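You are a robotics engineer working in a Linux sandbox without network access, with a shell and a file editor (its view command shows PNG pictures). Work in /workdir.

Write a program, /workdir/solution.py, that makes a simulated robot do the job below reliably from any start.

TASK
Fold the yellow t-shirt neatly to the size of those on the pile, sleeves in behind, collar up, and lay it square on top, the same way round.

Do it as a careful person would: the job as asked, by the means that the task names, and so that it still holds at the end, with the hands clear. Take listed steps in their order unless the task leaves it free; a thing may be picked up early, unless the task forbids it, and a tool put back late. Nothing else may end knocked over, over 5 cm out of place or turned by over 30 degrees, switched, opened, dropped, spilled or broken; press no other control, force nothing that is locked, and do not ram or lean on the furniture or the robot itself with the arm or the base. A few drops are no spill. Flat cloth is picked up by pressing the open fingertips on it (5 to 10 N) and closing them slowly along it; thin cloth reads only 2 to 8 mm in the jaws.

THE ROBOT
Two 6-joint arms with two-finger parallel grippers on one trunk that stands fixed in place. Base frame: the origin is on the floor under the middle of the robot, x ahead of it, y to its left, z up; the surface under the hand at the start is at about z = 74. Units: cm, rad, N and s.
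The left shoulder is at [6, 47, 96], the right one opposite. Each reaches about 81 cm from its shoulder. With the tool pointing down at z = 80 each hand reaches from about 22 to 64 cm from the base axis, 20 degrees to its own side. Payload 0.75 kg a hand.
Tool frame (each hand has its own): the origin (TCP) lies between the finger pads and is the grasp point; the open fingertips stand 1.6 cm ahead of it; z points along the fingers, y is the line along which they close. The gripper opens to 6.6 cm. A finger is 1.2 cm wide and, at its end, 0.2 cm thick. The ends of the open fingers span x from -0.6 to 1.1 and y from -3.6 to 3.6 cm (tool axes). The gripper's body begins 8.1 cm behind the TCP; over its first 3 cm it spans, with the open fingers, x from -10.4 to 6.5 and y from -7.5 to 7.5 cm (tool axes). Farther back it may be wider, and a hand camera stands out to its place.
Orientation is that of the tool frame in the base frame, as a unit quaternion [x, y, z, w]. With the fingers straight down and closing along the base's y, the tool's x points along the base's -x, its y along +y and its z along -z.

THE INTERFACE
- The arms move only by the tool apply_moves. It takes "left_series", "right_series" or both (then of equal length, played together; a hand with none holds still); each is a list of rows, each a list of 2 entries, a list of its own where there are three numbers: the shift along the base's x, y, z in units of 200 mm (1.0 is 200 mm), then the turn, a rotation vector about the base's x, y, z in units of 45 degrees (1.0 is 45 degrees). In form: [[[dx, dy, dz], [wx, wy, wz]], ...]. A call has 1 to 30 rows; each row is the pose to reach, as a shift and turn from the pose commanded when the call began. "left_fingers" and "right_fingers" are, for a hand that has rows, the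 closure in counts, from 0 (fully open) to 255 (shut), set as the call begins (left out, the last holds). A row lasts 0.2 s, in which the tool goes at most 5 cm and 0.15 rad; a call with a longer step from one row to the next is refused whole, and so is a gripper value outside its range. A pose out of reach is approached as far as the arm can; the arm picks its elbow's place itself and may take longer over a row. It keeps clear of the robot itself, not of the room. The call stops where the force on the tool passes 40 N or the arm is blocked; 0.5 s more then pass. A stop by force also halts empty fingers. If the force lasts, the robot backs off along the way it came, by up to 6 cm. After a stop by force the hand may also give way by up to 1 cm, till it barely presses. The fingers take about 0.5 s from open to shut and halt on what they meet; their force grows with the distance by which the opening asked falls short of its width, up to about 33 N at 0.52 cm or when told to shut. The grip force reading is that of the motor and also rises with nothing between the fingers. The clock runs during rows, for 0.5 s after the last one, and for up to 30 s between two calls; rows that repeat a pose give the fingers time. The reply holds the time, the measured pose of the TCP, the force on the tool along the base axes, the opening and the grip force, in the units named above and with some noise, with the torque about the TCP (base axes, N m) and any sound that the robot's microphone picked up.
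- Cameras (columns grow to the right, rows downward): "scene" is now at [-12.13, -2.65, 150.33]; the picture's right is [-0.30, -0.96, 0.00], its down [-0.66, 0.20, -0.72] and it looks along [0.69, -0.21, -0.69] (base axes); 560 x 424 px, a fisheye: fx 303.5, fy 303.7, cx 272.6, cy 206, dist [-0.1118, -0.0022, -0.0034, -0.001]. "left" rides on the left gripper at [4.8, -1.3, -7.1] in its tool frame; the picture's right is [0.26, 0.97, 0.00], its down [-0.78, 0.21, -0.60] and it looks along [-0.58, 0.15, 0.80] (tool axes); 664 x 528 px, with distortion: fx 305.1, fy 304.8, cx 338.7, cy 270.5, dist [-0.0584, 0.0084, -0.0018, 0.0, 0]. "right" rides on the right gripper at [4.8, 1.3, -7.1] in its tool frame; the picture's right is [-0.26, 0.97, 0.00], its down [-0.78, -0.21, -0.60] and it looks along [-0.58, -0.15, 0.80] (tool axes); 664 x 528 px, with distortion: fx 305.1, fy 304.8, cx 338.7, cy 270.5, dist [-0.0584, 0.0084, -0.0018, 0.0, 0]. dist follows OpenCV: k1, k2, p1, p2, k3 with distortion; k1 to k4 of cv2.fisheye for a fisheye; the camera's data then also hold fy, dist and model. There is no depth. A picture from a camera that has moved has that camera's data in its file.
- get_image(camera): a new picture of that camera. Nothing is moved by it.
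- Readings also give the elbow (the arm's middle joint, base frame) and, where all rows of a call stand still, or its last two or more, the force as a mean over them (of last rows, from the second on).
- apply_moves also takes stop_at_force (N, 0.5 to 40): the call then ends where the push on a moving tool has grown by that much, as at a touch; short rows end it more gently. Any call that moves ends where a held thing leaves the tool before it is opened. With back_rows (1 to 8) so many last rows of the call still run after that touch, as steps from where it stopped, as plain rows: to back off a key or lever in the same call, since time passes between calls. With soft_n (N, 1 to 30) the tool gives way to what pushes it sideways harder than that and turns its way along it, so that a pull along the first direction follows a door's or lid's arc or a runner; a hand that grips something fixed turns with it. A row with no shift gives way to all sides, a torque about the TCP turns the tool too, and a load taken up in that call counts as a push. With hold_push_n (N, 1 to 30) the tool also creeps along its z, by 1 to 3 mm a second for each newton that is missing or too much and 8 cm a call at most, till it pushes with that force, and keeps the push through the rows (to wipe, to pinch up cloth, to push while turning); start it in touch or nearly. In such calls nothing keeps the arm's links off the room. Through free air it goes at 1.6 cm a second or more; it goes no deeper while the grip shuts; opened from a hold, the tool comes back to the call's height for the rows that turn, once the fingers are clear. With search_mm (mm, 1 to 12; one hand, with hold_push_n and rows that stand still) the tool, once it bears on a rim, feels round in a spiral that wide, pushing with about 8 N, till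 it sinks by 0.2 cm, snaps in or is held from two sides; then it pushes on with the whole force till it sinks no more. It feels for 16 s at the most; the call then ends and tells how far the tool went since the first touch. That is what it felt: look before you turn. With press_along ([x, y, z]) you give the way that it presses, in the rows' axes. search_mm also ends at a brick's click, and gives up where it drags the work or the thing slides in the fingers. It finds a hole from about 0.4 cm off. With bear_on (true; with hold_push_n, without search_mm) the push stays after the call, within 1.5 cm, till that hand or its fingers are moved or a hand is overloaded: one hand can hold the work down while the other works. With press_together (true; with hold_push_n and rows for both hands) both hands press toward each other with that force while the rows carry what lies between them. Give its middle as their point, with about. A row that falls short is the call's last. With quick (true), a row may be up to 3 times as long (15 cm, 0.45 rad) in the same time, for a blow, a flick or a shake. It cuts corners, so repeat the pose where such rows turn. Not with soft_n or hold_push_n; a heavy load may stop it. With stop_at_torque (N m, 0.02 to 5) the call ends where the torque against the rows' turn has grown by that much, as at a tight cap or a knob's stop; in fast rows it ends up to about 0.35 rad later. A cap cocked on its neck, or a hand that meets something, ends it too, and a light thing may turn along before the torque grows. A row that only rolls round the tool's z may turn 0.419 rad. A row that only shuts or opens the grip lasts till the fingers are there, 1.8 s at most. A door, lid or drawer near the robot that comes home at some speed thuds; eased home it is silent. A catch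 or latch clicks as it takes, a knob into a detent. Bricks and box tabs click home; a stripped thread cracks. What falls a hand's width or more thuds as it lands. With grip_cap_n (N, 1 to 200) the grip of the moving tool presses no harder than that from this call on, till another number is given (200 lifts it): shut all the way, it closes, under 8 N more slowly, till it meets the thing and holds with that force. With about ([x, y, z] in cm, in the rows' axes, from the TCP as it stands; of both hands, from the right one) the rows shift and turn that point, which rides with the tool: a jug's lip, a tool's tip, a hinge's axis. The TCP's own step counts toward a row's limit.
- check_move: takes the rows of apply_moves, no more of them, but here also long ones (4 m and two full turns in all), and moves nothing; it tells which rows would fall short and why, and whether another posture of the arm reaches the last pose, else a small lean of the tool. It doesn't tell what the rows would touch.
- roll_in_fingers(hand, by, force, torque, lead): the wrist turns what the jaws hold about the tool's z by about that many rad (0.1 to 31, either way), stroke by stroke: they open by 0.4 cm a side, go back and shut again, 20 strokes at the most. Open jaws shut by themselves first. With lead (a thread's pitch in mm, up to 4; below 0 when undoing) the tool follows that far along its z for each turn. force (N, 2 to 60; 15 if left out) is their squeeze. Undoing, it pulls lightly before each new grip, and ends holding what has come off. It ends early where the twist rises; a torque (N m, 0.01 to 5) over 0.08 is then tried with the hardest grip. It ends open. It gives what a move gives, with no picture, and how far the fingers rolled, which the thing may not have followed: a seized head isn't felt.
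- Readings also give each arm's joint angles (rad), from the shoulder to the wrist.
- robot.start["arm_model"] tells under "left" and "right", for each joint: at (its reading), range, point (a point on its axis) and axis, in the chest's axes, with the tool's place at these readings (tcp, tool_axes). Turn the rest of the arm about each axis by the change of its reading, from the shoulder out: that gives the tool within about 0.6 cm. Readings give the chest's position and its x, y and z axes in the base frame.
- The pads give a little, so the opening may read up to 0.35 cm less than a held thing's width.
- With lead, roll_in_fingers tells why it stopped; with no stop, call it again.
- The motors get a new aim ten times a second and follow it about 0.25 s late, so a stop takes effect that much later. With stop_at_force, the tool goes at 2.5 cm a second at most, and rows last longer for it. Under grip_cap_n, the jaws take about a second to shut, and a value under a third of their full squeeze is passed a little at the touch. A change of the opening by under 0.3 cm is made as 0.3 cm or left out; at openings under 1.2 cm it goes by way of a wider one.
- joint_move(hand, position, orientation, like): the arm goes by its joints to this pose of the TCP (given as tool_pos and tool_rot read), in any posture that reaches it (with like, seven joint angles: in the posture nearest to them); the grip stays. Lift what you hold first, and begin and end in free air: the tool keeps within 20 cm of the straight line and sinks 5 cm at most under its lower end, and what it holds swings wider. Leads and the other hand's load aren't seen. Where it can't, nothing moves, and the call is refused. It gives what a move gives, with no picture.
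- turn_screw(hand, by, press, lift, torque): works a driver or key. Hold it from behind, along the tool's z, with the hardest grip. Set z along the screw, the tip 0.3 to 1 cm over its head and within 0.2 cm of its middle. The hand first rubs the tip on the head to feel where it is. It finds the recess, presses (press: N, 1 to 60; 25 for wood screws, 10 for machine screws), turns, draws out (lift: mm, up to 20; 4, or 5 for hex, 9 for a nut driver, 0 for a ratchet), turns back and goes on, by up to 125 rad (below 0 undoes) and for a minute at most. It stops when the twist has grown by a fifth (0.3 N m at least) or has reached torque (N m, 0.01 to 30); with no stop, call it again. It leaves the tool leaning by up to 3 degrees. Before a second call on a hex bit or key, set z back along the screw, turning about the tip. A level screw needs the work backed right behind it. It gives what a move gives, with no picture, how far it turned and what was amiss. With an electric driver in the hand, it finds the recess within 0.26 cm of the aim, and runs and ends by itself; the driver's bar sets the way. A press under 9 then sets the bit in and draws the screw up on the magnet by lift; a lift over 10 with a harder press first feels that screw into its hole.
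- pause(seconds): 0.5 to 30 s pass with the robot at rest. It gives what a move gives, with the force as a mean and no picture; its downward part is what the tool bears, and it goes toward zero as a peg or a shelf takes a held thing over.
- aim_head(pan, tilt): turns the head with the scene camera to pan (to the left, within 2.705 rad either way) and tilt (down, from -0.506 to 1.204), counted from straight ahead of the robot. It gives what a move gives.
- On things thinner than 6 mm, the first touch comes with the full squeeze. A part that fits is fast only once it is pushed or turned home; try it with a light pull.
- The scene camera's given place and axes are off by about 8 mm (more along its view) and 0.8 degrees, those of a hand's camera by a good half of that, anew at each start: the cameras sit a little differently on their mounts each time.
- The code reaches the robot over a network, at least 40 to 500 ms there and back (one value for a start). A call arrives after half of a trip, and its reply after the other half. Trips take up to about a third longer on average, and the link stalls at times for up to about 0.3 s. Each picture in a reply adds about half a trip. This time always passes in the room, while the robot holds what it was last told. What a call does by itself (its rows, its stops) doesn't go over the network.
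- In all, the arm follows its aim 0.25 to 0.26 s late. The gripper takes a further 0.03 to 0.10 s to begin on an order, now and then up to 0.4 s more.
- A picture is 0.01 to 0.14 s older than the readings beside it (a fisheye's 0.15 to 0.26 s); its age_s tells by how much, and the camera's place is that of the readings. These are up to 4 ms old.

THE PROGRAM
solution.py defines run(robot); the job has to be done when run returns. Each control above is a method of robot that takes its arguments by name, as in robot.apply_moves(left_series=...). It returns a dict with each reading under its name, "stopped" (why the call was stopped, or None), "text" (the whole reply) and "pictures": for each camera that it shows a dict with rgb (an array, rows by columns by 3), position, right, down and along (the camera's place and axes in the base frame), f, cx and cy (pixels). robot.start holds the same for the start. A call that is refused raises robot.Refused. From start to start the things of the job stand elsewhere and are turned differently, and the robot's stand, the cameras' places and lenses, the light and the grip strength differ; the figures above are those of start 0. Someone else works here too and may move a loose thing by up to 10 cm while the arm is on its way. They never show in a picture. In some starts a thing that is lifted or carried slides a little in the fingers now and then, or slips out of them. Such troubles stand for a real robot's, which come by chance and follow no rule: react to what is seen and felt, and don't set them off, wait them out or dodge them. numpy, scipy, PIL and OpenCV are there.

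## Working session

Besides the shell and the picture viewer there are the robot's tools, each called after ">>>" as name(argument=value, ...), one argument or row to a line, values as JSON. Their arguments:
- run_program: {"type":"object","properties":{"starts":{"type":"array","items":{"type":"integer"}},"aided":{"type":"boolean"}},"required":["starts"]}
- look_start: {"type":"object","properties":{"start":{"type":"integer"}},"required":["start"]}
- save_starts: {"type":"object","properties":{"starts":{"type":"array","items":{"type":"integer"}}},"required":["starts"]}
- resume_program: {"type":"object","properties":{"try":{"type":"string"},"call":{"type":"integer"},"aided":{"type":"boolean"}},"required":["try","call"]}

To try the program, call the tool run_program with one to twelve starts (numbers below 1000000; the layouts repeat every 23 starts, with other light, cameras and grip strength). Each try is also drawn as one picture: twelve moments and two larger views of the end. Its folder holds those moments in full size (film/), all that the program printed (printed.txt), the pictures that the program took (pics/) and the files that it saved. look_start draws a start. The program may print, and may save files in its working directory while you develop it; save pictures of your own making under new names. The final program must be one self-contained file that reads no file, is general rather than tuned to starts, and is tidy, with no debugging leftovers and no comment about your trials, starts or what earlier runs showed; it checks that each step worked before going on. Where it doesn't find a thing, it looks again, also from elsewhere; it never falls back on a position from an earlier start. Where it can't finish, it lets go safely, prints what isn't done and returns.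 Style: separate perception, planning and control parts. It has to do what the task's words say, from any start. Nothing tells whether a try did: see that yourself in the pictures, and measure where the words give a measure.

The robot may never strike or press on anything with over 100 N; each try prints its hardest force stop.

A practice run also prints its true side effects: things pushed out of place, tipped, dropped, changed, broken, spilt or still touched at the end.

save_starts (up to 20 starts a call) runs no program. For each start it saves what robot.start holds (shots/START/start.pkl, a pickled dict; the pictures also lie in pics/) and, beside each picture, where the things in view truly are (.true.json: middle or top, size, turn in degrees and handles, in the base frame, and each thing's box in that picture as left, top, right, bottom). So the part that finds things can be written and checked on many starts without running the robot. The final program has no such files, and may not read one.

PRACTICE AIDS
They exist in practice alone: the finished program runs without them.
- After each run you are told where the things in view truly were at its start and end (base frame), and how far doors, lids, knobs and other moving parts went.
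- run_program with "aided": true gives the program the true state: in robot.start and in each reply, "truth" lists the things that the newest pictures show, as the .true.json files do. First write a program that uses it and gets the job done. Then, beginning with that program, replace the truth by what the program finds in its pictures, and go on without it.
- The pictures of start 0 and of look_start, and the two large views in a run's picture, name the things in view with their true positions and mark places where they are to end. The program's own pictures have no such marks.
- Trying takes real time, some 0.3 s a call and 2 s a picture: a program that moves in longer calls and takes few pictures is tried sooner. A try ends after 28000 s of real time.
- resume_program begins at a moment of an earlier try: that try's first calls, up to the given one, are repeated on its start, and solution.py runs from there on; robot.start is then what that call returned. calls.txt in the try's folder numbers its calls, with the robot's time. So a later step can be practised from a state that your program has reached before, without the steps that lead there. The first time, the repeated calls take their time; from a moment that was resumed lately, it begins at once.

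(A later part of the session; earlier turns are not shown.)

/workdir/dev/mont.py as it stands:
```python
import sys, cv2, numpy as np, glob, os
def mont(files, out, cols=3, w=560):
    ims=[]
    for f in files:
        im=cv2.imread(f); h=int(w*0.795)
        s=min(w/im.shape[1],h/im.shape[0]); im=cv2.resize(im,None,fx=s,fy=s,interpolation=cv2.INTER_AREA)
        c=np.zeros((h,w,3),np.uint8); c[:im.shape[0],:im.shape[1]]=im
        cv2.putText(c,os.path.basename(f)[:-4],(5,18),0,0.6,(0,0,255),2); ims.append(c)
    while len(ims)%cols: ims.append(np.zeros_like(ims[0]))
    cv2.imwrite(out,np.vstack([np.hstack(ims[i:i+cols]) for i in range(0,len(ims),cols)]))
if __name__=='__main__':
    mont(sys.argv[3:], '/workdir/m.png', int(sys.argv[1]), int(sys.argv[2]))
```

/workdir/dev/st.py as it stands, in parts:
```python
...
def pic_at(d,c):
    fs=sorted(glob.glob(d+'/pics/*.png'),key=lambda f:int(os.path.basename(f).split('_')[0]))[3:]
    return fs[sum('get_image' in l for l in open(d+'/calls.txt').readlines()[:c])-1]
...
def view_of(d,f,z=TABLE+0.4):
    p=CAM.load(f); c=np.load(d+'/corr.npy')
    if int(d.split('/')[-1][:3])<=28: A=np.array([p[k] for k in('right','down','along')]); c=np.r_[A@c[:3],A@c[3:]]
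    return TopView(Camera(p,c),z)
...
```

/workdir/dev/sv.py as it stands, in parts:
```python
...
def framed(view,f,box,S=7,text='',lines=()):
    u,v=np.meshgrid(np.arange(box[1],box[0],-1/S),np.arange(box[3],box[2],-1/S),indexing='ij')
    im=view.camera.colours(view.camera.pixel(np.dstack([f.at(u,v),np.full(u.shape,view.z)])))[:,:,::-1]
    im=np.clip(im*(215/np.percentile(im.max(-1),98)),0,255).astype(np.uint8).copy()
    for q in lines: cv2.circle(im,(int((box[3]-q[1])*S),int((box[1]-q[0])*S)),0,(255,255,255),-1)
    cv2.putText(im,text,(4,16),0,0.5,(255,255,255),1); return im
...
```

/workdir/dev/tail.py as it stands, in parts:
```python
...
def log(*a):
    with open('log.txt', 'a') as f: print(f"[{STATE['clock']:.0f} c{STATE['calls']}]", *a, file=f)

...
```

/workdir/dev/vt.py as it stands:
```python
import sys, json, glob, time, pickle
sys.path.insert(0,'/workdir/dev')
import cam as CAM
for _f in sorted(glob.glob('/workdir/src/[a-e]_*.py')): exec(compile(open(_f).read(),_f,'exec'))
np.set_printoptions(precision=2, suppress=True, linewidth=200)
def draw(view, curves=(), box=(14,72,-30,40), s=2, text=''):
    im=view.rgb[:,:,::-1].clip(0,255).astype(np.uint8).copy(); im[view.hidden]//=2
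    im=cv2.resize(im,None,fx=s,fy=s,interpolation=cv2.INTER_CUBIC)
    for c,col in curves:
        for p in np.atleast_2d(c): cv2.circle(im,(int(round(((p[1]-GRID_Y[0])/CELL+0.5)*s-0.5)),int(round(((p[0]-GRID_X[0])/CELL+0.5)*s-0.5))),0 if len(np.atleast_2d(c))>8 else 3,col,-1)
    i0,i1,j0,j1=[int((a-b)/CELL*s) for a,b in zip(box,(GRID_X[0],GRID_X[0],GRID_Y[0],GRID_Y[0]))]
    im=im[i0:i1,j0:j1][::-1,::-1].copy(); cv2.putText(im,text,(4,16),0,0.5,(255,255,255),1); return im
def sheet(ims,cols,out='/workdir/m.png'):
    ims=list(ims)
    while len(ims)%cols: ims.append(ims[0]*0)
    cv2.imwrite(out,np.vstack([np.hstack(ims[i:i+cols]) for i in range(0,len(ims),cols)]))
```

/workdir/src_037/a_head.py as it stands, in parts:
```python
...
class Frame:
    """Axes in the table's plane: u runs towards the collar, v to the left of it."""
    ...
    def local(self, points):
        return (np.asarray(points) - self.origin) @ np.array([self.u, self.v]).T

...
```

>>> run_program(
  starts=[0,22,2,8,1,3,5,7,10,14,16,21],
  aided=true,
)

```text
start 0: the program ran to its end; ended at 282 s after 135 calls; force stops 0; side effects: none; picture: runs/039_start0/film.png
truly, at the start (base frame, cm): yellow t-shirt middle [50.6, -11.0, 74.2], its own corners (two of the hem, then the upper outer ends) [[30.1, -26.1, 74.2], [30.1, 4.1, 74.3], [60.7, 12.0, 74.3], [60.7, -34.0, 74.3]], the middle of its top edge [68.6, -11.0, 74.2], 100% lying open; folded yellow t-shirt middle [45.3, -44.9, 77.0], turned -90.0 degrees; folded yellow t-shirt middle [45.9, -45.5, 75.0], turned -93.0 degrees
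truly, at the end (base frame, cm): yellow t-shirt middle [44.2, -45.1, 79.5], its own corners (two of the hem, then the upper outer ends) [[51.0, -40.5, 78.9], [50.8, -47.6, 79.4], [52.3, -45.0, 78.8], [49.1, -45.8, 78.5]], the middle of its top edge [53.8, -44.4, 78.2], 29% lying open; folded yellow t-shirt middle [45.3, -44.6, 77.0], turned -89.0 degrees; folded yellow t-shirt middle [45.7, -43.4, 75.0], turned -88.0 degrees

start 22: the program ran to its end; ended at 264 s after 135 calls; force stops 0; side effects: none; picture: runs/039_start22/film.png
truly, at the start (base frame, cm): yellow t-shirt middle [50.6, -11.0, 74.2], its own corners (two of the hem, then the upper outer ends) [[30.1, -26.1, 74.2], [30.1, 4.1, 74.3], [60.7, 12.0, 74.3], [60.7, -34.0, 74.3]], the middle of its top edge [68.6, -11.0, 74.2], 100% lying open; folded yellow t-shirt middle [49.2, -47.7, 77.0], turned -78.0 degrees; folded yellow t-shirt middle [49.9, -47.9, 75.0], turned -80.0 degrees
truly, at the end (base frame, cm): yellow t-shirt middle [48.0, -48.2, 79.5], its own corners (two of the hem, then the upper outer ends) [[54.4, -45.4, 78.2], [53.4, -55.2, 78.2], [55.5, -44.6, 78.2], [53.0, -48.7, 79.3]], the middle of its top edge [58.7, -42.9, 78.2], 32% lying open; folded yellow t-shirt middle [49.6, -46.1, 77.0], turned -74.0 degrees; folded yellow t-shirt middle [49.9, -44.8, 75.0], turned -75.0 degrees

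start 2: the program ran to its end; ended at 321 s after 188 calls; force stops 0; side effects: none; picture: runs/039_start2/film.png
truly, at the start (base frame, cm): yellow t-shirt middle [50.6, 9.0, 74.2], its own corners (two of the hem, then the upper outer ends) [[30.1, -6.1, 74.2], [30.1, 24.1, 74.3], [60.7, 32.0, 74.3], [60.7, -14.0, 74.3]], the middle of its top edge [68.6, 9.0, 74.2], 100% lying open; folded yellow t-shirt middle [44.1, -27.0, 77.0], turned -72.0 degrees; folded yellow t-shirt middle [44.8, -27.1, 75.0], turned -74.0 degrees
truly, at the end (base frame, cm): yellow t-shirt middle [44.3, -27.7, 79.0], its own corners (two of the hem, then the upper outer ends) [[44.6, -17.6, 77.2], [51.6, -33.0, 78.9], [48.9, -24.8, 78.4], [47.2, -18.6, 78.2]], the middle of its top edge [55.5, -28.5, 77.6], 35% lying open; folded yellow t-shirt middle [43.9, -27.6, 77.0], turned -69.0 degrees; folded yellow t-shirt middle [44.0, -26.0, 75.0], turned -69.0 degrees

start 8: the program ran to its end; ended at 272 s after 156 calls; force stops 0; side effects: none; picture: runs/039_start8/film.png
truly, at the start (base frame, cm): yellow t-shirt middle [50.5, 13.2, 74.2], its own corners (two of the hem, then the upper outer ends) [[30.0, -1.9, 74.2], [29.9, 28.2, 74.2], [60.5, 36.3, 74.3], [60.7, -9.8, 74.3]], the middle of its top edge [68.5, 13.3, 74.2], 100% lying open; folded yellow t-shirt middle [49.7, -25.7, 77.0], turned -83.0 degrees; folded yellow t-shirt middle [50.4, -26.0, 75.0], turned -86.0 degrees
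truly, at the end (base frame, cm): yellow t-shirt middle [49.3, -24.7, 79.5], its own corners (two of the hem, then the upper outer ends) [[57.0, -19.3, 78.6], [57.0, -30.0, 78.4], [55.2, -20.0, 80.3], [54.3, -25.2, 78.7]], the middle of its top edge [58.8, -25.0, 77.8], 28% lying open; folded yellow t-shirt middle [48.6, -24.5, 77.0], turned -88.0 degrees; folded yellow t-shirt middle [49.6, -24.4, 75.0], turned -85.0 degrees

start 1: the program ran to its end; ended at 256 s after 134 calls; force stops 1, the hardest at 40 N; side effects: none; picture: runs/039_start1/film.png
truly, at the start (base frame, cm): yellow t-shirt middle [40.6, -6.0, 74.2], its own corners (two of the hem, then the upper outer ends) [[20.1, -21.1, 74.2], [20.1, 9.1, 74.3], [50.7, 17.0, 74.3], [50.7, -29.0, 74.3]], the middle of its top edge [58.6, -6.0, 74.2], 100% lying open; folded yellow t-shirt middle [33.6, -38.9, 77.0], turned -92.0 degrees; folded yellow t-shirt middle [34.1, -39.6, 75.0], turned -95.0 degrees
truly, at the end (base frame, cm): yellow t-shirt middle [32.1, -39.2, 79.3], its own corners (two of the hem, then the upper outer ends) [[39.6, -31.7, 78.6], [38.7, -46.9, 78.5], [39.0, -36.4, 79.2], [36.8, -38.3, 78.6]], the middle of its top edge [42.3, -38.2, 78.2], 32% lying open; folded yellow t-shirt middle [32.6, -38.3, 77.0], turned -89.0 degrees; folded yellow t-shirt middle [33.2, -37.5, 75.0], turned -89.0 degrees

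start 3: the program ran to its end; ended at 223 s after 132 calls; force stops 0; side effects: none; picture: runs/039_start3/film.png
truly, at the start (base frame, cm): yellow t-shirt middle [45.6, -6.0, 74.2], its own corners (two of the hem, then the upper outer ends) [[25.1, -21.1, 74.2], [25.1, 9.1, 74.3], [55.7, 17.0, 74.3], [55.7, -29.0, 74.3]], the middle of its top edge [63.6, -6.0, 74.2], 100% lying open; folded yellow t-shirt middle [41.4, -41.6, 77.0], turned -72.0 degrees; folded yellow t-shirt middle [42.2, -41.7, 75.0], turned -75.0 degrees
truly, at the end (base frame, cm): yellow t-shirt middle [41.3, -41.6, 79.4], its own corners (two of the hem, then the upper outer ends) [[46.7, -37.3, 78.8], [49.6, -45.4, 78.5], [46.0, -38.0, 79.3], [47.6, -41.9, 78.7]], the middle of its top edge [51.2, -38.2, 78.1], 30% lying open; folded yellow t-shirt middle [42.0, -41.5, 77.0], turned -71.0 degrees; folded yellow t-shirt middle [42.0, -39.9, 75.0], turned -70.0 degrees

start 5: the program ran to its end; ended at 230 s after 113 calls; force stops 0; side effects: none; picture: runs/039_start5/film.png
truly, at the start (base frame, cm): yellow t-shirt middle [45.6, 9.0, 74.2], its own corners (two of the hem, then the upper outer ends) [[25.1, -6.1, 74.2], [25.1, 24.1, 74.3], [55.7, 32.0, 74.3], [55.7, -14.0, 74.3]], the middle of its top edge [63.6, 9.0, 74.2], 100% lying open; folded yellow t-shirt middle [39.4, -26.5, 77.0], turned -60.0 degrees; folded yellow t-shirt middle [40.1, -26.8, 75.0], turned -63.0 degrees
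truly, at the end (base frame, cm): yellow t-shirt middle [39.4, -27.3, 79.5], its own corners (two of the hem, then the upper outer ends) [[45.1, -20.0, 78.8], [49.8, -31.0, 79.0], [45.0, -23.9, 78.4], [44.3, -26.6, 78.8]], the middle of its top edge [48.1, -24.6, 78.2], 29% lying open; folded yellow t-shirt middle [39.3, -26.4, 77.0], turned -68.0 degrees; folded yellow t-shirt middle [39.5, -25.1, 75.0], turned -68.0 degrees

start 7: the program ran to its end; ended at 271 s after 151 calls; force stops 1, the hardest at 40 N; side effects: none; picture: runs/039_start7/film.png
truly, at the start (base frame, cm): yellow t-shirt middle [40.6, -1.0, 74.2], its own corners (two of the hem, then the upper outer ends) [[20.1, -16.1, 74.2], [20.1, 14.1, 74.3], [50.7, 22.0, 74.3], [50.7, -24.0, 74.3]], the middle of its top edge [58.6, -1.0, 74.2], 100% lying open; folded yellow t-shirt middle [28.9, -31.0, 77.0], turned -90.0 degrees; folded yellow t-shirt middle [29.5, -31.7, 75.0], turned -93.0 degrees
truly, at the end (base frame, cm): yellow t-shirt middle [29.9, -31.7, 79.4], its own corners (two of the hem, then the upper outer ends) [[37.8, -27.7, 79.8], [36.6, -37.9, 78.5], [36.8, -30.6, 79.6], [36.4, -29.9, 78.7]], the middle of its top edge [40.0, -32.5, 78.1], 31% lying open; folded yellow t-shirt middle [30.3, -31.0, 77.0], turned -92.0 degrees; folded yellow t-shirt middle [30.8, -29.9, 75.0], turned -92.0 degrees

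start 10: the program ran to its end; ended at 235 s after 111 calls; force stops 0; side effects: none; picture: runs/039_start10/film.png
truly, at the start (base frame, cm): yellow t-shirt middle [41.4, 14.4, 74.2], its own corners (two of the hem, then the upper outer ends) [[20.1, 0.5, 74.2], [21.8, 30.5, 74.2], [52.8, 36.8, 74.3], [50.2, -9.2, 74.3]], the middle of its top edge [59.4, 13.4, 74.2], 100% lying open; folded yellow t-shirt middle [34.7, -26.8, 77.0], turned -81.0 degrees; folded yellow t-shirt middle [35.4, -27.0, 75.0], turned -83.0 degrees
truly, at the end (base frame, cm): yellow t-shirt middle [33.6, -27.0, 79.6], its own corners (two of the hem, then the upper outer ends) [[40.9, -19.1, 79.4], [42.4, -31.3, 79.0], [39.3, -23.0, 79.5], [37.7, -28.6, 79.4]], the middle of its top edge [42.7, -26.3, 78.2], 28% lying open; folded yellow t-shirt middle [34.0, -26.7, 77.0], turned -83.0 degrees; folded yellow t-shirt middle [34.7, -25.6, 75.0], turned -83.0 degrees

start 14: the program ran to its end; ended at 222 s after 133 calls; force stops 0; side effects: none; picture: runs/039_start14/film.png
truly, at the start (base frame, cm): yellow t-shirt middle [43.6, 1.4, 74.2], its own corners (two of the hem, then the upper outer ends) [[23.4, -14.1, 74.2], [22.8, 16.0, 74.2], [53.2, 24.6, 74.3], [54.2, -21.4, 74.3]], the middle of its top edge [61.6, 1.8, 74.2], 100% lying open; folded yellow t-shirt middle [37.9, -38.7, 77.0], turned -100.0 degrees; folded yellow t-shirt middle [38.2, -39.5, 75.0], turned -103.0 degrees
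truly, at the end (base frame, cm): yellow t-shirt middle [37.1, -37.5, 79.4], its own corners (two of the hem, then the upper outer ends) [[44.8, -35.7, 78.9], [43.9, -42.8, 78.9], [41.7, -35.5, 79.3], [41.5, -40.9, 79.0]], the middle of its top edge [47.0, -39.6, 78.2], 29% lying open; folded yellow t-shirt middle [37.5, -36.9, 77.0], turned -96.0 degrees; folded yellow t-shirt middle [38.2, -36.3, 75.0], turned -96.0 degrees

start 16: the program ran to its end; ended at 229 s after 137 calls; force stops 0; side effects: none; picture: runs/039_start16/film.png
truly, at the start (base frame, cm): yellow t-shirt middle [40.6, -1.0, 74.2], its own corners (two of the hem, then the upper outer ends) [[20.1, -16.1, 74.2], [20.1, 14.1, 74.3], [50.7, 22.0, 74.3], [50.7, -24.0, 74.3]], the middle of its top edge [58.6, -1.0, 74.2], 100% lying open; folded yellow t-shirt middle [37.6, -36.7, 77.0], turned -94.0 degrees; folded yellow t-shirt middle [38.1, -37.4, 75.0], turned -97.0 degrees
truly, at the end (base frame, cm): yellow t-shirt middle [38.4, -36.6, 79.3], its own corners (two of the hem, then the upper outer ends) [[47.2, -32.1, 78.8], [46.1, -44.9, 78.1], [45.1, -36.0, 79.4], [43.1, -36.2, 79.2]], the middle of its top edge [47.6, -36.9, 78.2], 30% lying open; folded yellow t-shirt middle [38.3, -35.1, 77.0], turned -91.0 degrees; folded yellow t-shirt middle [39.0, -34.4, 75.0], turned -91.0 degrees

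start 21: the program ran to its end; ended at 209 s after 123 calls; force stops 0; side effects: none; picture: runs/039_start21/film.png
truly, at the start (base frame, cm): yellow t-shirt middle [45.6, 4.0, 74.2], its own corners (two of the hem, then the upper outer ends) [[25.1, -11.1, 74.2], [25.1, 19.1, 74.3], [55.7, 27.0, 74.3], [55.7, -19.0, 74.3]], the middle of its top edge [63.6, 4.0, 74.2], 100% lying open; folded yellow t-shirt middle [35.4, -27.4, 77.0], turned -100.0 degrees; folded yellow t-shirt middle [35.7, -28.2, 75.0], turned -103.0 degrees
truly, at the end (base frame, cm): yellow t-shirt middle [34.0, -27.5, 79.4], its own corners (two of the hem, then the upper outer ends) [[40.0, -21.1, 78.6], [41.0, -35.5, 78.6], [40.0, -23.8, 79.5], [38.5, -28.2, 78.6]], the middle of its top edge [44.6, -28.9, 78.2], 30% lying open; folded yellow t-shirt middle [34.9, -27.1, 77.0], turned -90.0 degrees; folded yellow t-shirt middle [36.0, -26.9, 75.0], turned -93.0 degrees
```

```bash
cd /workdir/dev; python sv.py 039 6 1 5; cp ../m.png ../m1.png; python sv.py 039 12 3 5.5; cp ../m.png ../m2.png;  python cu.py 039 before; for s in 0 22 2 8 1 3 5 7 10 14 16 21; do echo $s $(grep -h -E "before" ../runs/039_start$s/log.txt | cut -d']' -f2-) $(grep -c spread ../runs/039_start$s/log.txt); done
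```

```text
   0 [9.2 8.9 8.5 8.2 8.1 8.1 7.7 7.6] [9.  8.9 8.4 8.1 7.9 7.9 7.7 8. ] len 39.1
   1 [8.2 8.2 8.2 8.1 8.  8.  8.  8.1] [8.3 8.3 8.1 8.  8.  8.  8.2 8.5] len 38.0
   2 [9.7 9.5 8.9 8.6 8.7 8.6 8.6 8.2] [9.7 9.7 9.3 9.2 9.  8.8 8.6 7.9] len 37.5
   3 [8.4 8.3 8.1 8.  7.7 7.4 6.9 6.4] [8.3 8.4 8.  7.8 7.5 8.1 8.7 9.3] len 37.4
   5 [8.1 8.  7.8 7.6 7.5 7.2 6.7 5.7] [8.1 8.  7.9 7.7 7.5 7.5 7.5 8. ] len 38.2
   7 [9.  8.7 8.5 8.4 8.2 8.  7.6 7. ] [8.8 8.7 8.4 8.3 8.2 8.1 8.1 8.4] len 37.6
   8 [9.  8.2 7.4 7.7 8.1 8.  8.1 7.2] [8.5 8.4 8.2 7.8 7.9 7.8 7.5 7.1] len 37.9
  10 [8.1 8.2 8.  7.7 7.8 7.9 7.5 6.7] [8.1 8.1 8.  7.9 7.8 7.6 7.9 8.5] len 37.9
  14 [7.7 7.5 7.5 7.6 7.9 8.2 8.4 8.4] [7.5 7.7 7.9 7.8 7.7 7.6 7.3 6.8] len 37.8
  16 [8.6 8.7 8.2 7.8 7.9 7.9 7.8 7.7] [8.9 8.6 8.4 8.1 7.9 7.5 7.6 7.7] len 38.3
  21 [7.7 8.  7.8 7.6 7.8 8.  8.  7.5] [ 8.1  8.2  8.2  8.1  8.4  8.8  9.8 10.4] len 37.4
  22 [8.7 8.8 8.1 7.7 7.3 6.9 6.  4.6] [ 8.8  8.9  8.7  6.9  7.9  9.6 10.8  8.8] len 37.4
0 before neck [8.2 0.5] centre [-1.2 -0.1] corners [ 6.7 9.8 -10.1 7.4 -9.2 -8. 6.9 -10.9] hem [ 5.6 4.4 5.3 -2.8] top 81.8 2
22 before neck [9.7 1.1] centre [-2. -1.1] corners [ 7.4 8.3 -10. 7.4 -10. -9.8 8. -8.9] hem [ 4.9 -0.2 1.2 -9.3] top 82.4 2
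2 before neck [10.2 -4.6] centre [ 0.1 -0.2] corners [ 9.3 8.9 -8.4 9.3 -8.4 -8.7 8.4 -11.2] hem [ 4.1 9.6 5.1 -7.7] top 81.4 13
8 before neck [ 9.9 -0.8] centre [ 0.4 -0.3] corners [ 7.9 9.4 -8.4 6.5 -9. -7.9 10.1 -8.5] hem [ 8.3 5.1 8. -5.8] top 81.9 2
1 before neck [9.6 0.5] centre [-0.6 -0.4] corners [ -9. 7.6 -8.2 -9.1 8.5 -10. 7.9 10.1] hem [ 7.1 7.8 6. -8.2] top 82.1 0
3 before neck [9.7 0.6] centre [-0.7 0.4] corners [ 8.6 9.7 -9.5 8.2 -8.8 -7.5 9.1 -8. ] hem [ 5.8 2.8 6.1 -5.8] top 82.4 2
5 before neck [ 8.7 -1.3] centre [-0.3 -0.5] corners [ 7.7 8.8 -8.7 7.4 -9.5 -6.9 7.4 -10.7] hem [ 7.7 4.1 7.9 -7.9] top 81.6 2
7 before neck [ 9.8 -0.5] centre [-0.3 -0.4] corners [ -8.9 7.3 -8.6 -8.9 9. -10. 7.2 10.3] hem [ 7.2 4. 6.8 -6.1] top 82.1 0
10 before neck [ 8.7 -0.4] centre [-0.4 0.1] corners [ 8.3 8.9 -8.8 8.2 -8.9 -6.8 7.5 -9.9] hem [ 7.8 7.2 7.8 -5.3] top 81.9 0
14 before neck [ 9.7 -1.1] centre [-0.4 -0.2] corners [ 9.2 8.3 -9.5 6.8 -8.6 -7.7 8.4 -9.2] hem [ 6.9 2.7 6.9 -4.5] top 81.9 0
16 before neck [ 9.4 -1.1] centre [ 0.2 -0.9] corners [ 8.5 9. -7.9 7.3 -8.8 -7.9 7.6 -11.7] hem [ 8.9 3.5 7.8 -9.3] top 82.0 1
21 before neck [ 9.8 -1.8] centre [-0.6 -0.4] corners [ 7.7 8.6 -9.2 7.7 -8.4 -8.9 9.4 -9.2] hem [ 5.4 6.1 6.3 -8.4] top 82.2 0
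```

View /workdir/m1.png

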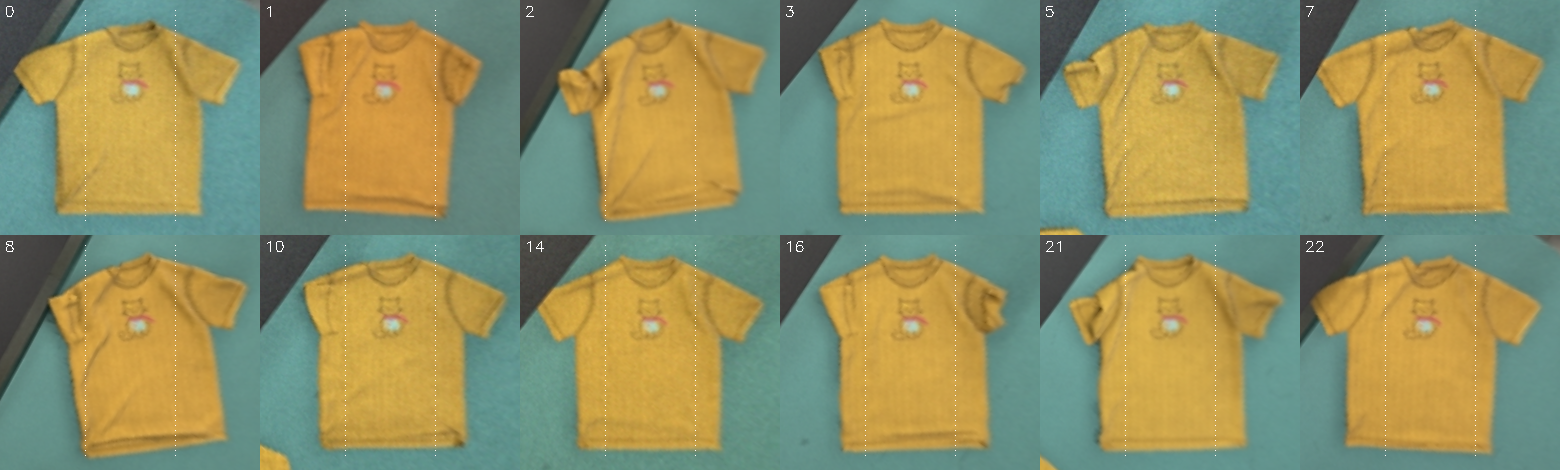

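View /workdir/m2.png

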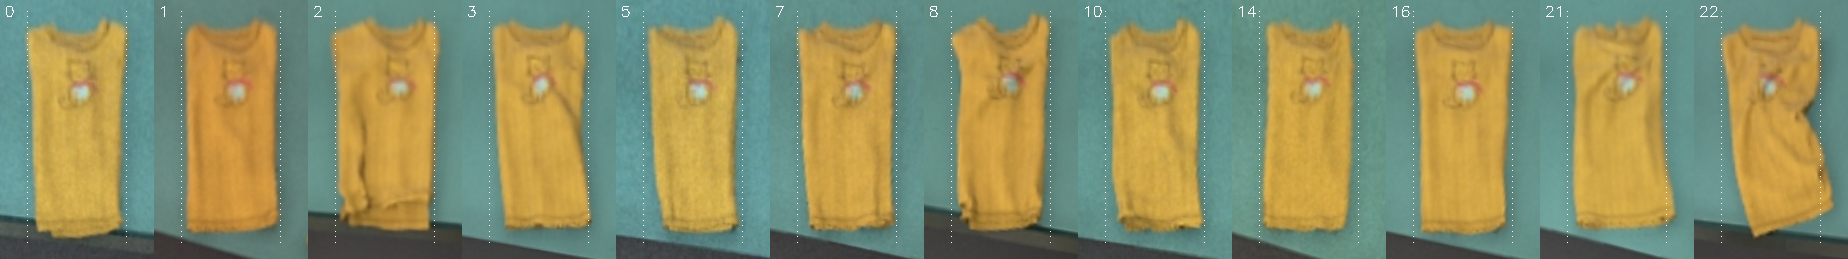

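View /workdir/m.png

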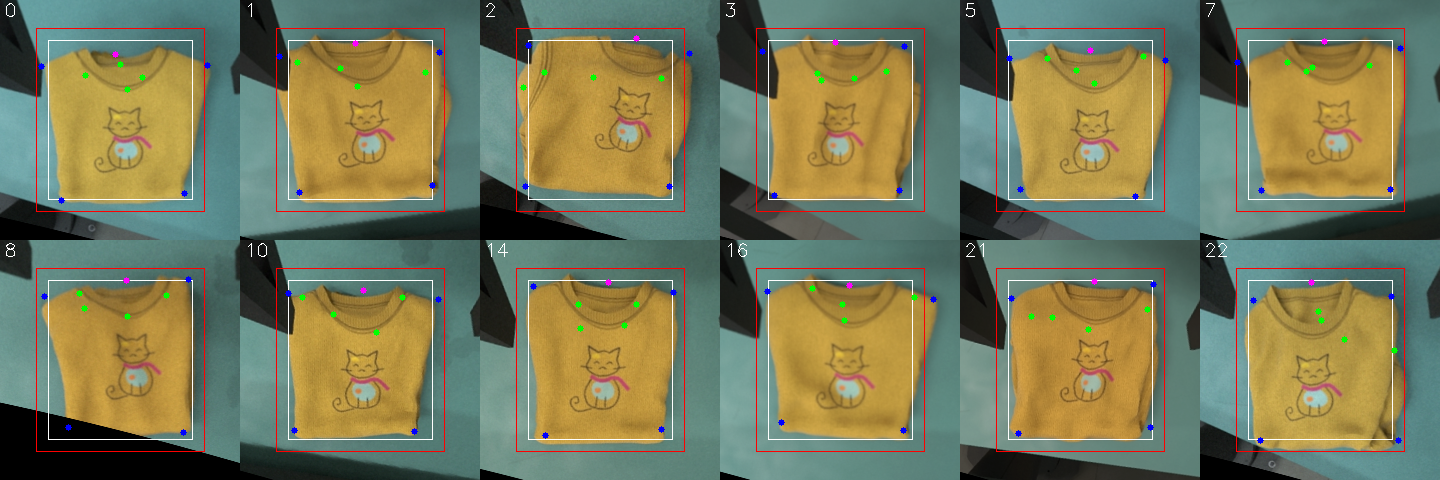

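```bash
cd /workdir/runs; grep -v -E "forces|pile|push|shoved" 039_start2/log.txt | cut -c1-175 | sed -n 3,60p; echo; grep -v -E "forces|pile|push|shoved" 039_start22/log.txt | cut -c1-175 | sed -n 7,30p
```

```text
[15 c11] shirt (69.2,8.9,0) share 1.00 neck err [0.1 0.1] top 74.8 hem [-39.1 -14.9 -39.   15.3]
[15 c11] corner [-39.3  14.9]
[15 c11] corner [-39.4 -15. ]
[23 c15] pinch l [31.1 21.7 74.3] e[0. 0. 0.] y-90 l0 w0.23 | r [31.2 -4.3 74.2] e[0. 0. 0.] y90 l0 w0.23
[24 c16] picked TurnOver True 0.23 0.23
[42 c23] laid True l [65.9  6.9 75.9] e[-0.1  0.1 -0.1] y-144 l39 w0.18 | r [44.5 -8.8 75.4] e[-0.2 -0.1 -0.5] y36 l1 w0.23
[48 c27] shirt (33.4,27.3,128) share 0.64 neck err [-0.1 -0. ] top 76.6 hem [-37.6  13.7 -36.5 -12.5]
[48 c27] collar (34.2,28.3,120) neck err [-0.6  1. ]
[48 c27] corner [-38.6  13.5]
[57 c31] pinch l [29.  19.9 74.3] e[0. 0. 0.] y-48 l9 w0.0 | r [50.2 -4.3 74.3] e[0. 0. 0.] y131 l11 w0.36
[59 c33] spread ['left']
[64 c36] pinch l [29.  18.7 74.3] e[0. 0. 0.] y-48 l8 w0.18 | r [50.2 -4.2 74.3] e[ 0.1  0.1 -0. ] y131 l12 w0.36
[66 c38] spread ['left']
[71 c41] pinch l [28.8 18.  74.4] e[0. 0. 0.] y-48 l8 w0.13 | r [50.3 -4.2 74.3] e[ 0.1  0.1 -0. ] y131 l12 w0.36
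[74 c43] spread ['left']
[79 c46] pinch l [28.4 17.1 74.4] e[0. 0. 0.] y-48 l9 w0.0 | r [50.3 -4.2 74.3] e[ 0.1  0.1 -0. ] y131 l12 w0.36
[81 c48] spread ['left']
[85 c51] spread ('left', 'right')
[85 c51] picked FirstSide False 5.2 5.2
[88 c53] shirt (33.9,27.7,127) share 0.70 neck err [-0.7  1.5] top 76.5 hem [-37.8  14.3 -37.  -10.9]
[88 c53] collar (33.2,27.0,122) neck err [-0.6  0.4]
[88 c53] corner [-38.5  14.7]
[96 c57] pinch l [28.2 18.5 74.3] e[0. 0. 0.] y-47 l8 w0.0 | r [49.3 -4.6 74.3] e[0. 0. 0.] y132 l10 w0.36
[99 c59] spread ['left']
[104 c62] pinch l [28.2 17.4 74.3] e[0. 0. 0.] y-48 l9 w0.0 | r [49.4 -4.6 74.2] e[ 0.  0. -0.] y132 l10 w0.34
[106 c64] spread ['left']
[111 c67] pinch l [28.1 16.3 74.4] e[0. 0. 0.] y-48 l8 w0.16 | r [49.4 -4.6 74.3] e[0.1 0.1 0. ] y132 l10 w0.34
[113 c69] spread ['left']
[118 c72] pinch l [27.9 15.7 74.4] e[0. 0. 0.] y-48 l8 w0.16 | r [49.4 -4.6 74.3] e[0.1 0.1 0. ] y132 l10 w0.34
[121 c74] spread ['left']
[124 c77] spread ('left', 'right')
[124 c77] picked FirstSide False 5.15 5.2
[128 c79] shirt (33.7,27.4,127) share 0.60 neck err [-0.8  1.3] top 76.4 hem [-37.6  14.2 -37.2 -10.4]
[128 c79] collar (32.9,26.7,122) neck err [-0.7  0.2]
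[128 c79] corner [-38.5  14.7]
[136 c83] pinch l [28.1 18.  74.3] e[0. 0. 0.] y-47 l9 w0.0 | r [49.5 -4.6 74.3] e[0. 0. 0.] y133 l9 w0.49
[138 c85] spread ['left']
[143 c88] pinch l [28.  16.9 74.3] e[0. 0. 0.] y-47 l8 w0.0 | r [49.5 -4.6 74.3] e[0. 0. 0.] y133 l9 w0.49
[146 c90] spread ['left']
[150 c93] pinch l [27.8 16.2 74.4] e[0. 0. 0.] y-47 l8 w0.16 | r [49.5 -4.6 74.3] e[-0.  0.  0.] y133 l9 w0.47
[153 c95] spread ['left']
[158 c98] pinch l [27.7 15.1 74.4] e[0. 0. 0.] y-47 l8 w0.21 | r [49.5 -4.6 74.3] e[-0.  0.  0.] y133 l9 w0.47
[159 c99] picked FirstSide True 0.21 0.47
[178 c108] laid True l [56.2 23.6 74.7] e[-0.3  0.1 -0.6] y-163 l1 w0.21 | r [27.5 14.6 75.2] e[ 0.1  0.  -0.2] y17 l20 w0.47
[188 c113] shirt (60.7,15.2,7) share 0.77 neck err [-0.8 -0.1] top 77.9 hem [-36.2   8.3 -36.8 -11.1]
[188 c113] collar (60.5,14.6,13) neck err [-0.5  0.6]
[188 c113] corner [-38.5 -14.3]
[197 c117] pinch l [57.3  5.2 75.1] e[0. 0. 0.] y7 l40 w0.47 | r [26.8  4.1 74.2] e[0. 0. 0.] y187 l6 w0.34
[198 c118] picked SecondSide True 0.44 0.34
[204 c121] laid True l [57.1  6.  75.7] e[-0.1  0.2 -0.2] y7 l40 w0.44 | r [26.6  4.3 75.2] e[ 0.  -0.1  0.2] y188 l6 w0.34
[228 c136] shirt (60.5,12.8,3) share 0.69 neck err [ 0.2 -1. ] top 77.0 hem [-36.1   8.3 -34.8  -5.2]
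[228 c136] collar (60.3,14.0,5) neck err [ 0.2 -2.2]
[228 c136] width 17.6
[237 c140] pinch l [41.6 16.4 74.9] e[0. 0. 0.] y-84 l35 w0.73 | r [42.5  8.3 74.9] e[0. 0. 0.] y96 l35 w0.83
[238 c141] picked OntoPile True 0.39 0.75
[251 c147] laid True l [ 32.5 -18.4  81.1] e[0.2 0.1 0.3] y-64 l35 w0.36 | r [ 36.  -26.4  81.4] e[-0.2  0.1  0.5] y116 l35 w0.73
[257 c151] before neck [10.2 -4.6] centre [ 0.1 -0.2] corners [  9.3   8.9  -8.4   9.3  -8.4  -8.7   8.4 -11.2] hem [ 4.1  9.6  5.1 -7.7] top 81.4
[264 c156] outline [-10.3 -12.2] [11.4 11.6]

[28 c16] picked TurnOver True 0.23 0.23
[47 c23] laid True l [65.7  7.  75.3] e[-0.3  0.2 -0.7] y-144 l38 w0.23 | r [44.6 -8.6 76.1] e[-0.   0.1  0.1] y36 l0 w0.23
[54 c27] shirt (34.9,29.3,124) share 0.99 neck err [-0.   0.5] top 76.1 hem [-38.3  14.8 -38.2 -14. ]
[54 c27] collar (35.3,30.0,127) neck err [-0.3  1.2]
[54 c27] corner [-38.5  14.5]
[64 c31] pinch l [31.1 21.  74.2] e[0. 0. 0.] y-54 l8 w0.55 | r [49.  -3.6 74.2] e[0. 0. 0.] y126 l10 w0.23
[66 c33] spread ['right']
[72 c36] pinch l [31.2 21.  74.2] e[ 0. -0. -0.] y-54 l8 w0.55 | r [48.7 -2.8 74.3] e[0. 0. 0.] y126 l10 w0.2
[75 c38] spread ['right']
[80 c41] pinch l [31.2 21.  74.1] e[ 0.1 -0.  -0. ] y-54 l8 w0.55 | r [48.3 -2.4 74.2] e[0. 0. 0.] y125 l10 w0.23
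[81 c42] picked FirstSide True 0.47 0.23
[103 c51] laid True l [56.2 23.7 74.8] e[-0.3  0.2 -0.6] y-163 l1 w0.47 | r [28.4 14.9 75.3] e[ 0.1 -0.  -0.1] y17 l21 w0.2
[113 c56] shirt (62.0,17.6,14) share 0.63 neck err [-0.4  0.3] top 78.7 hem [-36.9   0.3 -32.7 -14.8]
[113 c56] collar (63.2,18.2,14) neck err [-1.8  0. ]
[113 c56] corner [-36. -15.]
[123 c60] pinch l [59.7  8.2 74.6] e[0. 0. 0.] y14 l42 w0.59 | r [32.2  2.6 74.2] e[0. 0. 0.] y194 l6 w0.7
[125 c61] picked SecondSide True 0.51 0.43
[132 c64] laid True l [59.3  8.9 75.2] e[-0.   0.3 -0.2] y14 l42 w0.51 | r [32.1  2.9 75.5] e[0.1 0.2 0.5] y194 l6 w0.43
[178 c90] shirt (62.2,15.4,12) share 0.71 neck err [-0.4 -0.5] top 78.8 hem [-36.6  -0.9 -31.5  -6.6]
[178 c90] collar (62.4,14.9,7) neck err [-0.4 -0.1]
[178 c90] width 14.5
[188 c94] pinch l [43.8 15.5 74.8] e[0. 0. 0.] y-84 l42 w0.51 | r [44.3 10.2 75.1] e[0. 0. 0.] y92 l44 w0.82
[189 c95] picked OntoPile True 0.47 0.74
[202 c101] laid True l [ 32.6 -20.   80.5] e[-0.   0.4 -0.3] y-65 l41 w0.47 | r [ 35.  -26.   81.7] e[-0.1 -0.   0.5] y115 l42 w0.74
```

```bash
cd /workdir/runs; for s in 1 7 0 3; do grep -h -E "forces|push way" 039_start$s/log.txt | cut -d']' -f2- | tr -s ' ' | cut -c1-230; done
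```

```text
 push way 90 len 18.4 drift 0 turn 0 aside -0.0 side [9.1 0. ]
 forces z75.2[1 0 2] z74.3[-3 1 2] z75.2[-1 -1 -3] z75.3[ 2 0 -1] z75.0[-3 -5 9] z74.9[ -3 -12 23] z75.0[0 3 7] z82.9[-1 0 -4]
 push way 90 len 13.5 drift -2 turn -6 aside 1.1 side [10.1 -3.8]
 forces z75.2[2 0 2] z74.4[-2 -2 3] z75.0[-2 -1 -4] z75.1[-3 -1 1] z75.0[-4 -5 8] z75.0[-4 -8 14] z74.9[ -4 -11 18] z82.6[-1 0 -4]
 push way -90 len 22.1 drift 1 turn 5 aside -0.5 side [8.9 0. ]
 forces z74.4[1 3 4] z74.1[-3 -3 3] z74.5[-4 -6 0] z75.0[ 4 6 -2] z74.9[ 4 5 -2] z74.9[3 5 0] z74.9[4 6 1] z82.1[ 0 -1 -3]
 push way -90 len 7.7 drift 4 turn 7 aside -2.3 side [10.5 3.9]
 forces z74.8[1 1 2] z74.1[-4 -2 2] z74.4[-3 -3 1] z75.5[ 4 4 -4] z75.0[ 3 4 -1] z74.9[3 6 2] z82.1[ 0 -1 -4]
 push way 90 len 15.2 drift -7 turn -15 aside 2.8 side [9.1 0. ]
 forces z75.3[0 1 3] z74.5[-3 0 3] z75.6[-2 -1 -3] z75.1[-3 -3 4] z75.0[0 2 5] z83.0[ 0 0 -3]
 push way -90 len 6.2 drift 2 turn -5 aside 0.9 side [8.9 0. ]
 forces z74.9[1 1 1] z74.3[1 0 2] z75.2[ 1 1 -3] z74.9[ 3 5 -2] z75.0[ 3 4 -3] z74.9[ 3 4 -1] z82.4[-1 -1 -3]
 push way 90 len 17.6 drift -2 turn -8 aside 1.2 side [ 9.6 -4.1]
 forces z75.1[2 0 2] z74.6[2 0 3] z75.7[ 3 1 -4] z75.2[-4 -2 3] z74.9[-5 -4 7] z75.1[-3 -4 3] z75.1[-3 -3 3] z83.3[-1 0 -4]
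 push way 90 len 5.8 drift 0 turn 0 aside -0.0 side [ 9.6 -4.1]
 forces z75.1[-2 -2 3] z74.4[-3 0 2] z75.5[-1 -1 -3] z74.9[-3 -3 4] z74.9[-3 -4 5] z74.9[-3 -5 5] z83.0[-1 0 -4]
 push way -90 len 15.4 drift -7 turn 10 aside 0.0 side [8.9 0. ]
 forces z74.3[1 1 3] z74.1[-1 -1 2] z74.3[-3 -3 -1] z75.0[ 5 6 -2] z74.9[ 4 6 -3] z75.0[ 4 6 -1] z74.9[4 7 0] z81.9[ 0 -1 -3]
 push way -90 len 4.0 drift -7 turn 5 aside -1.3 side [10.6 1.9]
 forces z74.6[1 1 2] z74.1[-2 -2 3] z74.6[-1 -2 -2] z75.1[ 3 4 -3] z75.0[ 4 6 -2] z82.2[ 0 -1 -4]
 push way 90 len 26.1 drift 0 turn 12 aside -0.8 side [9.1 0. ]
 forces z74.6[ 0 -1 1] z74.3[-2 0 3] z74.5[-2 0 -1] z75.1[ 5 -1 -3] z75.2[ 4 -1 -2] z75.2[-4 -1 2] z75.2[-4 -7 11] z75.1[ -2 -10 18] z81.4[ 0 1 -3]
 push way 90 len 6.9 drift 0 turn 0 aside -0.1 side [10.7 -5.5]
 forces z74.6[1 0 1] z74.1[-3 -1 2] z74.4[ 0 0 -4] z74.8[ 5 0 -3] z74.8[ 1 -1 2] z75.1[-3 -3 1] z82.5[ 0 1 -3]
 push way -90 len 24.0 drift -0 turn -12 aside 0.9 side [8.9 0. ]
 forces z74.2[1 1 2] z73.8[-4 -5 3] z74.2[-3 -4 1] z74.8[ 4 5 -3] z74.6[ 4 6 -2] z74.8[1 5 1] z74.8[4 5 4] z74.8[2 7 7] z81.2[ 0 0 -4]
 push way -90 len 9.0 drift 0 turn -5 aside 1.0 side [10.2 -1. ]
 forces z74.4[0 1 2] z74.0[-4 -2 3] z74.3[-1 -2 -2] z75.2[ 4 3 -3] z75.0[4 5 2] z75.1[3 6 5] z81.5[ 0 -1 -3]
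 push way 90 len 19.2 drift 0 turn 0 aside -0.0 side [9.1 0. ]
 forces z74.6[ 1 -1 3] z74.3[-4 -1 3] z74.6[-3 1 -1] z75.6[ 5 -1 -3] z75.0[ 6 -1 -2] z75.0[ 6 -1 0] z75.0[ 5 -2 6] z82.1[-1 1 -3]
 push way 90 len 4.8 drift 0 turn -1 aside 0.4 side [10.2 -7.4]
 forces z74.8[2 0 2] z74.2[-4 -1 2] z74.6[-2 0 -2] z75.2[ 6 1 -3] z75.1[ 4 1 -3] z82.4[ 0 0 -3]
 push way -90 len 17.3 drift -0 turn -3 aside 0.4 side [8.9 0. ]
 forces z74.4[0 2 2] z74.1[-4 -4 4] z74.4[-2 -2 0] z75.4[ 3 4 -2] z74.9[2 5 0] z75.0[3 6 1] z74.9[3 6 4] z81.9[ 0 0 -3]
 push way -90 len 6.0 drift 0 turn -3 aside 0.9 side [10.5 -1.9]
 forces z74.7[1 2 1] z74.1[-2 -2 2] z74.5[-2 -2 -2] z75.2[ 4 2 -3] z75.1[ 3 2 -2] z75.1[1 1 0] z82.0[-1 -1 -2]
```

```bash
cd /workdir/dev; cat > pw3.py <<'E'
import re,glob,sys
for r in sys.argv[1:]:
  for d in sorted(glob.glob(f'/workdir/runs/{r}_start*'),key=lambda d:int(d.split('start')[1])):
    out=[];cur=[]
    for l in open(d+'/log.txt'):
        if '] pinch' in l: cur.append('/'.join(x.lstrip('0') or '0' for x in re.findall(r' w(\S+)',l)))
        if '] picked' in l:
            t=l.split(); out.append(t[3][0]+':'+','.join(cur)+('' if t[4]=='True' else 'X')); cur=[]
    print(d[-11:].replace('_start',' ').lstrip('/ns'),' '.join(out))
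E
python pw3.py 036 037 039; python - <<'E'
from sv import *
d='/workdir/runs/039_start2'
ims=[]
for c in (27,53,79):
    v=view_of(d,pic_at(d,c)); f=Frame((33.5,27.3),124)
    pts=[f.local(np.array(p)) for p in ((29,19.9),(29,18.7),(28.8,18),(28.4,17.1),(27.7,15.1))]
    im=framed(v,f,(-22,4,-8,26),16,str(c))
    for q in pts:
        for s in(-2.6,2.6): cv2.circle(im,(int((26-q[1]-s)*16),int((4-q[0])*16)),3,(255,0,0),-1)
    ims.append(im)
sheet(ims,3)
E
```

```text
036 0 
037 0 T:.22/.24 F:.34/.34 S:.43/.45 O:.54/.62
037 6 T:.22/.21 F:.37/.35 S:.51/.46 O:.64/.74
037 8 T:.23/.35 F:.31/.35 S:.51/.66 O:.62/.82
037 9 T:.24/.24 F:.4/.36 S:.44/.48 O:.8/.56
037 11 D:.56/.71 T:.15/.25,.43/.25 F:.59/.28,.56/.25,.56/.31 S:.4/.59 O:.74/.53
037 12 T:.23/.2 F:.5/.3 S:.45/.45 O:.65/.9
037 13 D:.42/.33 T:.29/.33 F:.29/.34 S:.4/.66 O:.63/.89
037 15 D:.42/.31 T:.19/.24 F:.53/.42 S:.37/.49 O:.61/.54
037 18 T:.18/.23 F:.34/.54 S:.43/.49 O:.5/.65
037 19 T:.16/.3,.41/.3 F:.41/.44 S:.39/.44 O:.55/.69
037 20 T:.29/.29 F:.42/.4 S:.42/.54 O:.9/.56
037 22 T:.23/.23 F:.0/.43,.0/.35,.0/.35,.0/.35X F:.0/.62,.0/.35,.0/.35,.0/.35X
039 0 T:.22/.19 F:.42/.21,.4/.21,.42/.46 S:.42/.5 O:.64/.9
039 1 D:.39/.84 T:.25/.28 F:.42/.31 S:.31/.42 O:.59/.84
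039 2 T:.23/.23 F:.0/.36,.18/.36,.13/.36,.0/.36X F:.0/.36,.0/.34,.16/.34,.16/.34X F:.0/.49,.0/.49,.16/.47,.21/.47 S:.47/.34 O:.73/.83
039 3 T:.24/.24 F:.44/.2,.44/.4 S:.24/.44,.32/.44 O:.52/.8
039 5 T:.27/.24 F:.54/.27,.51/.24,.51/.31 S:.44/.48 O:.68/.65
039 7 D:.39/.6 T:.23/.26 F:.52/.31 S:.44/.47 O:.6/.55
039 8 T:.23/.27 F:.16/.51,.2/.51,.2/.47 S:.39/.55 O:.62/.78
039 10 D:.77/.35 T:.22/.29 F:.53/.48 S:.44/.44 O:.75/.84
039 14 D:.76/.32 T:.25/.32 F:.43/.32 S:.4/.5 O:.58/.58
039 16 D:.33/.72 T:.27/.24 F:.39/.27,.42/.3 S:.48/.33 O:.6/.6
039 21 T:.23/.32 F:.39/.3 S:.3/.44 O:.57/.67
039 22 T:.23/.23 F:.55/.23,.55/.2,.55/.23 S:.59/.7 O:.51/.82
```

View /workdir/m.png

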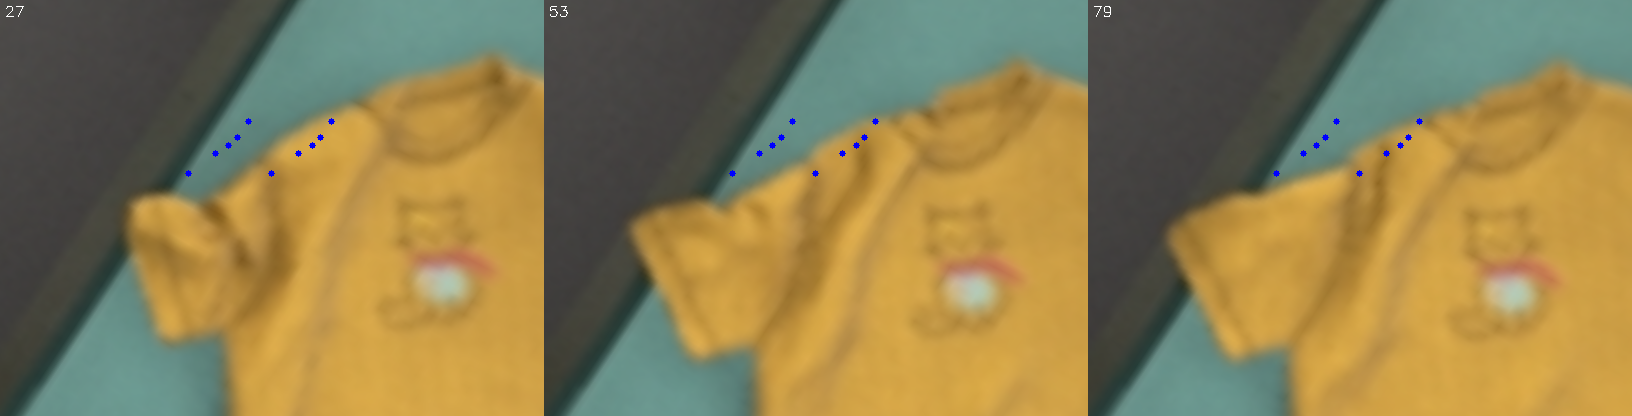

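```bash
cd /workdir; ls runs/039_start2/film | head -20; python dev/mont.py 3 620 $(for s in 2 14 8; do ls runs/039_start$s/film/* | sed -n 2p; done) $(for s in 21 1 5; do ls runs/039_start$s/film/* | sed -n 3p; done)
```

```text
00_0s.png
01_19s.png
02_43s.png
03_69s.png
04_99s.png
05_128s.png
06_168s.png
07_193s.png
08_233s.png
09_296s.png
10_313s.png
11_321s.png
```

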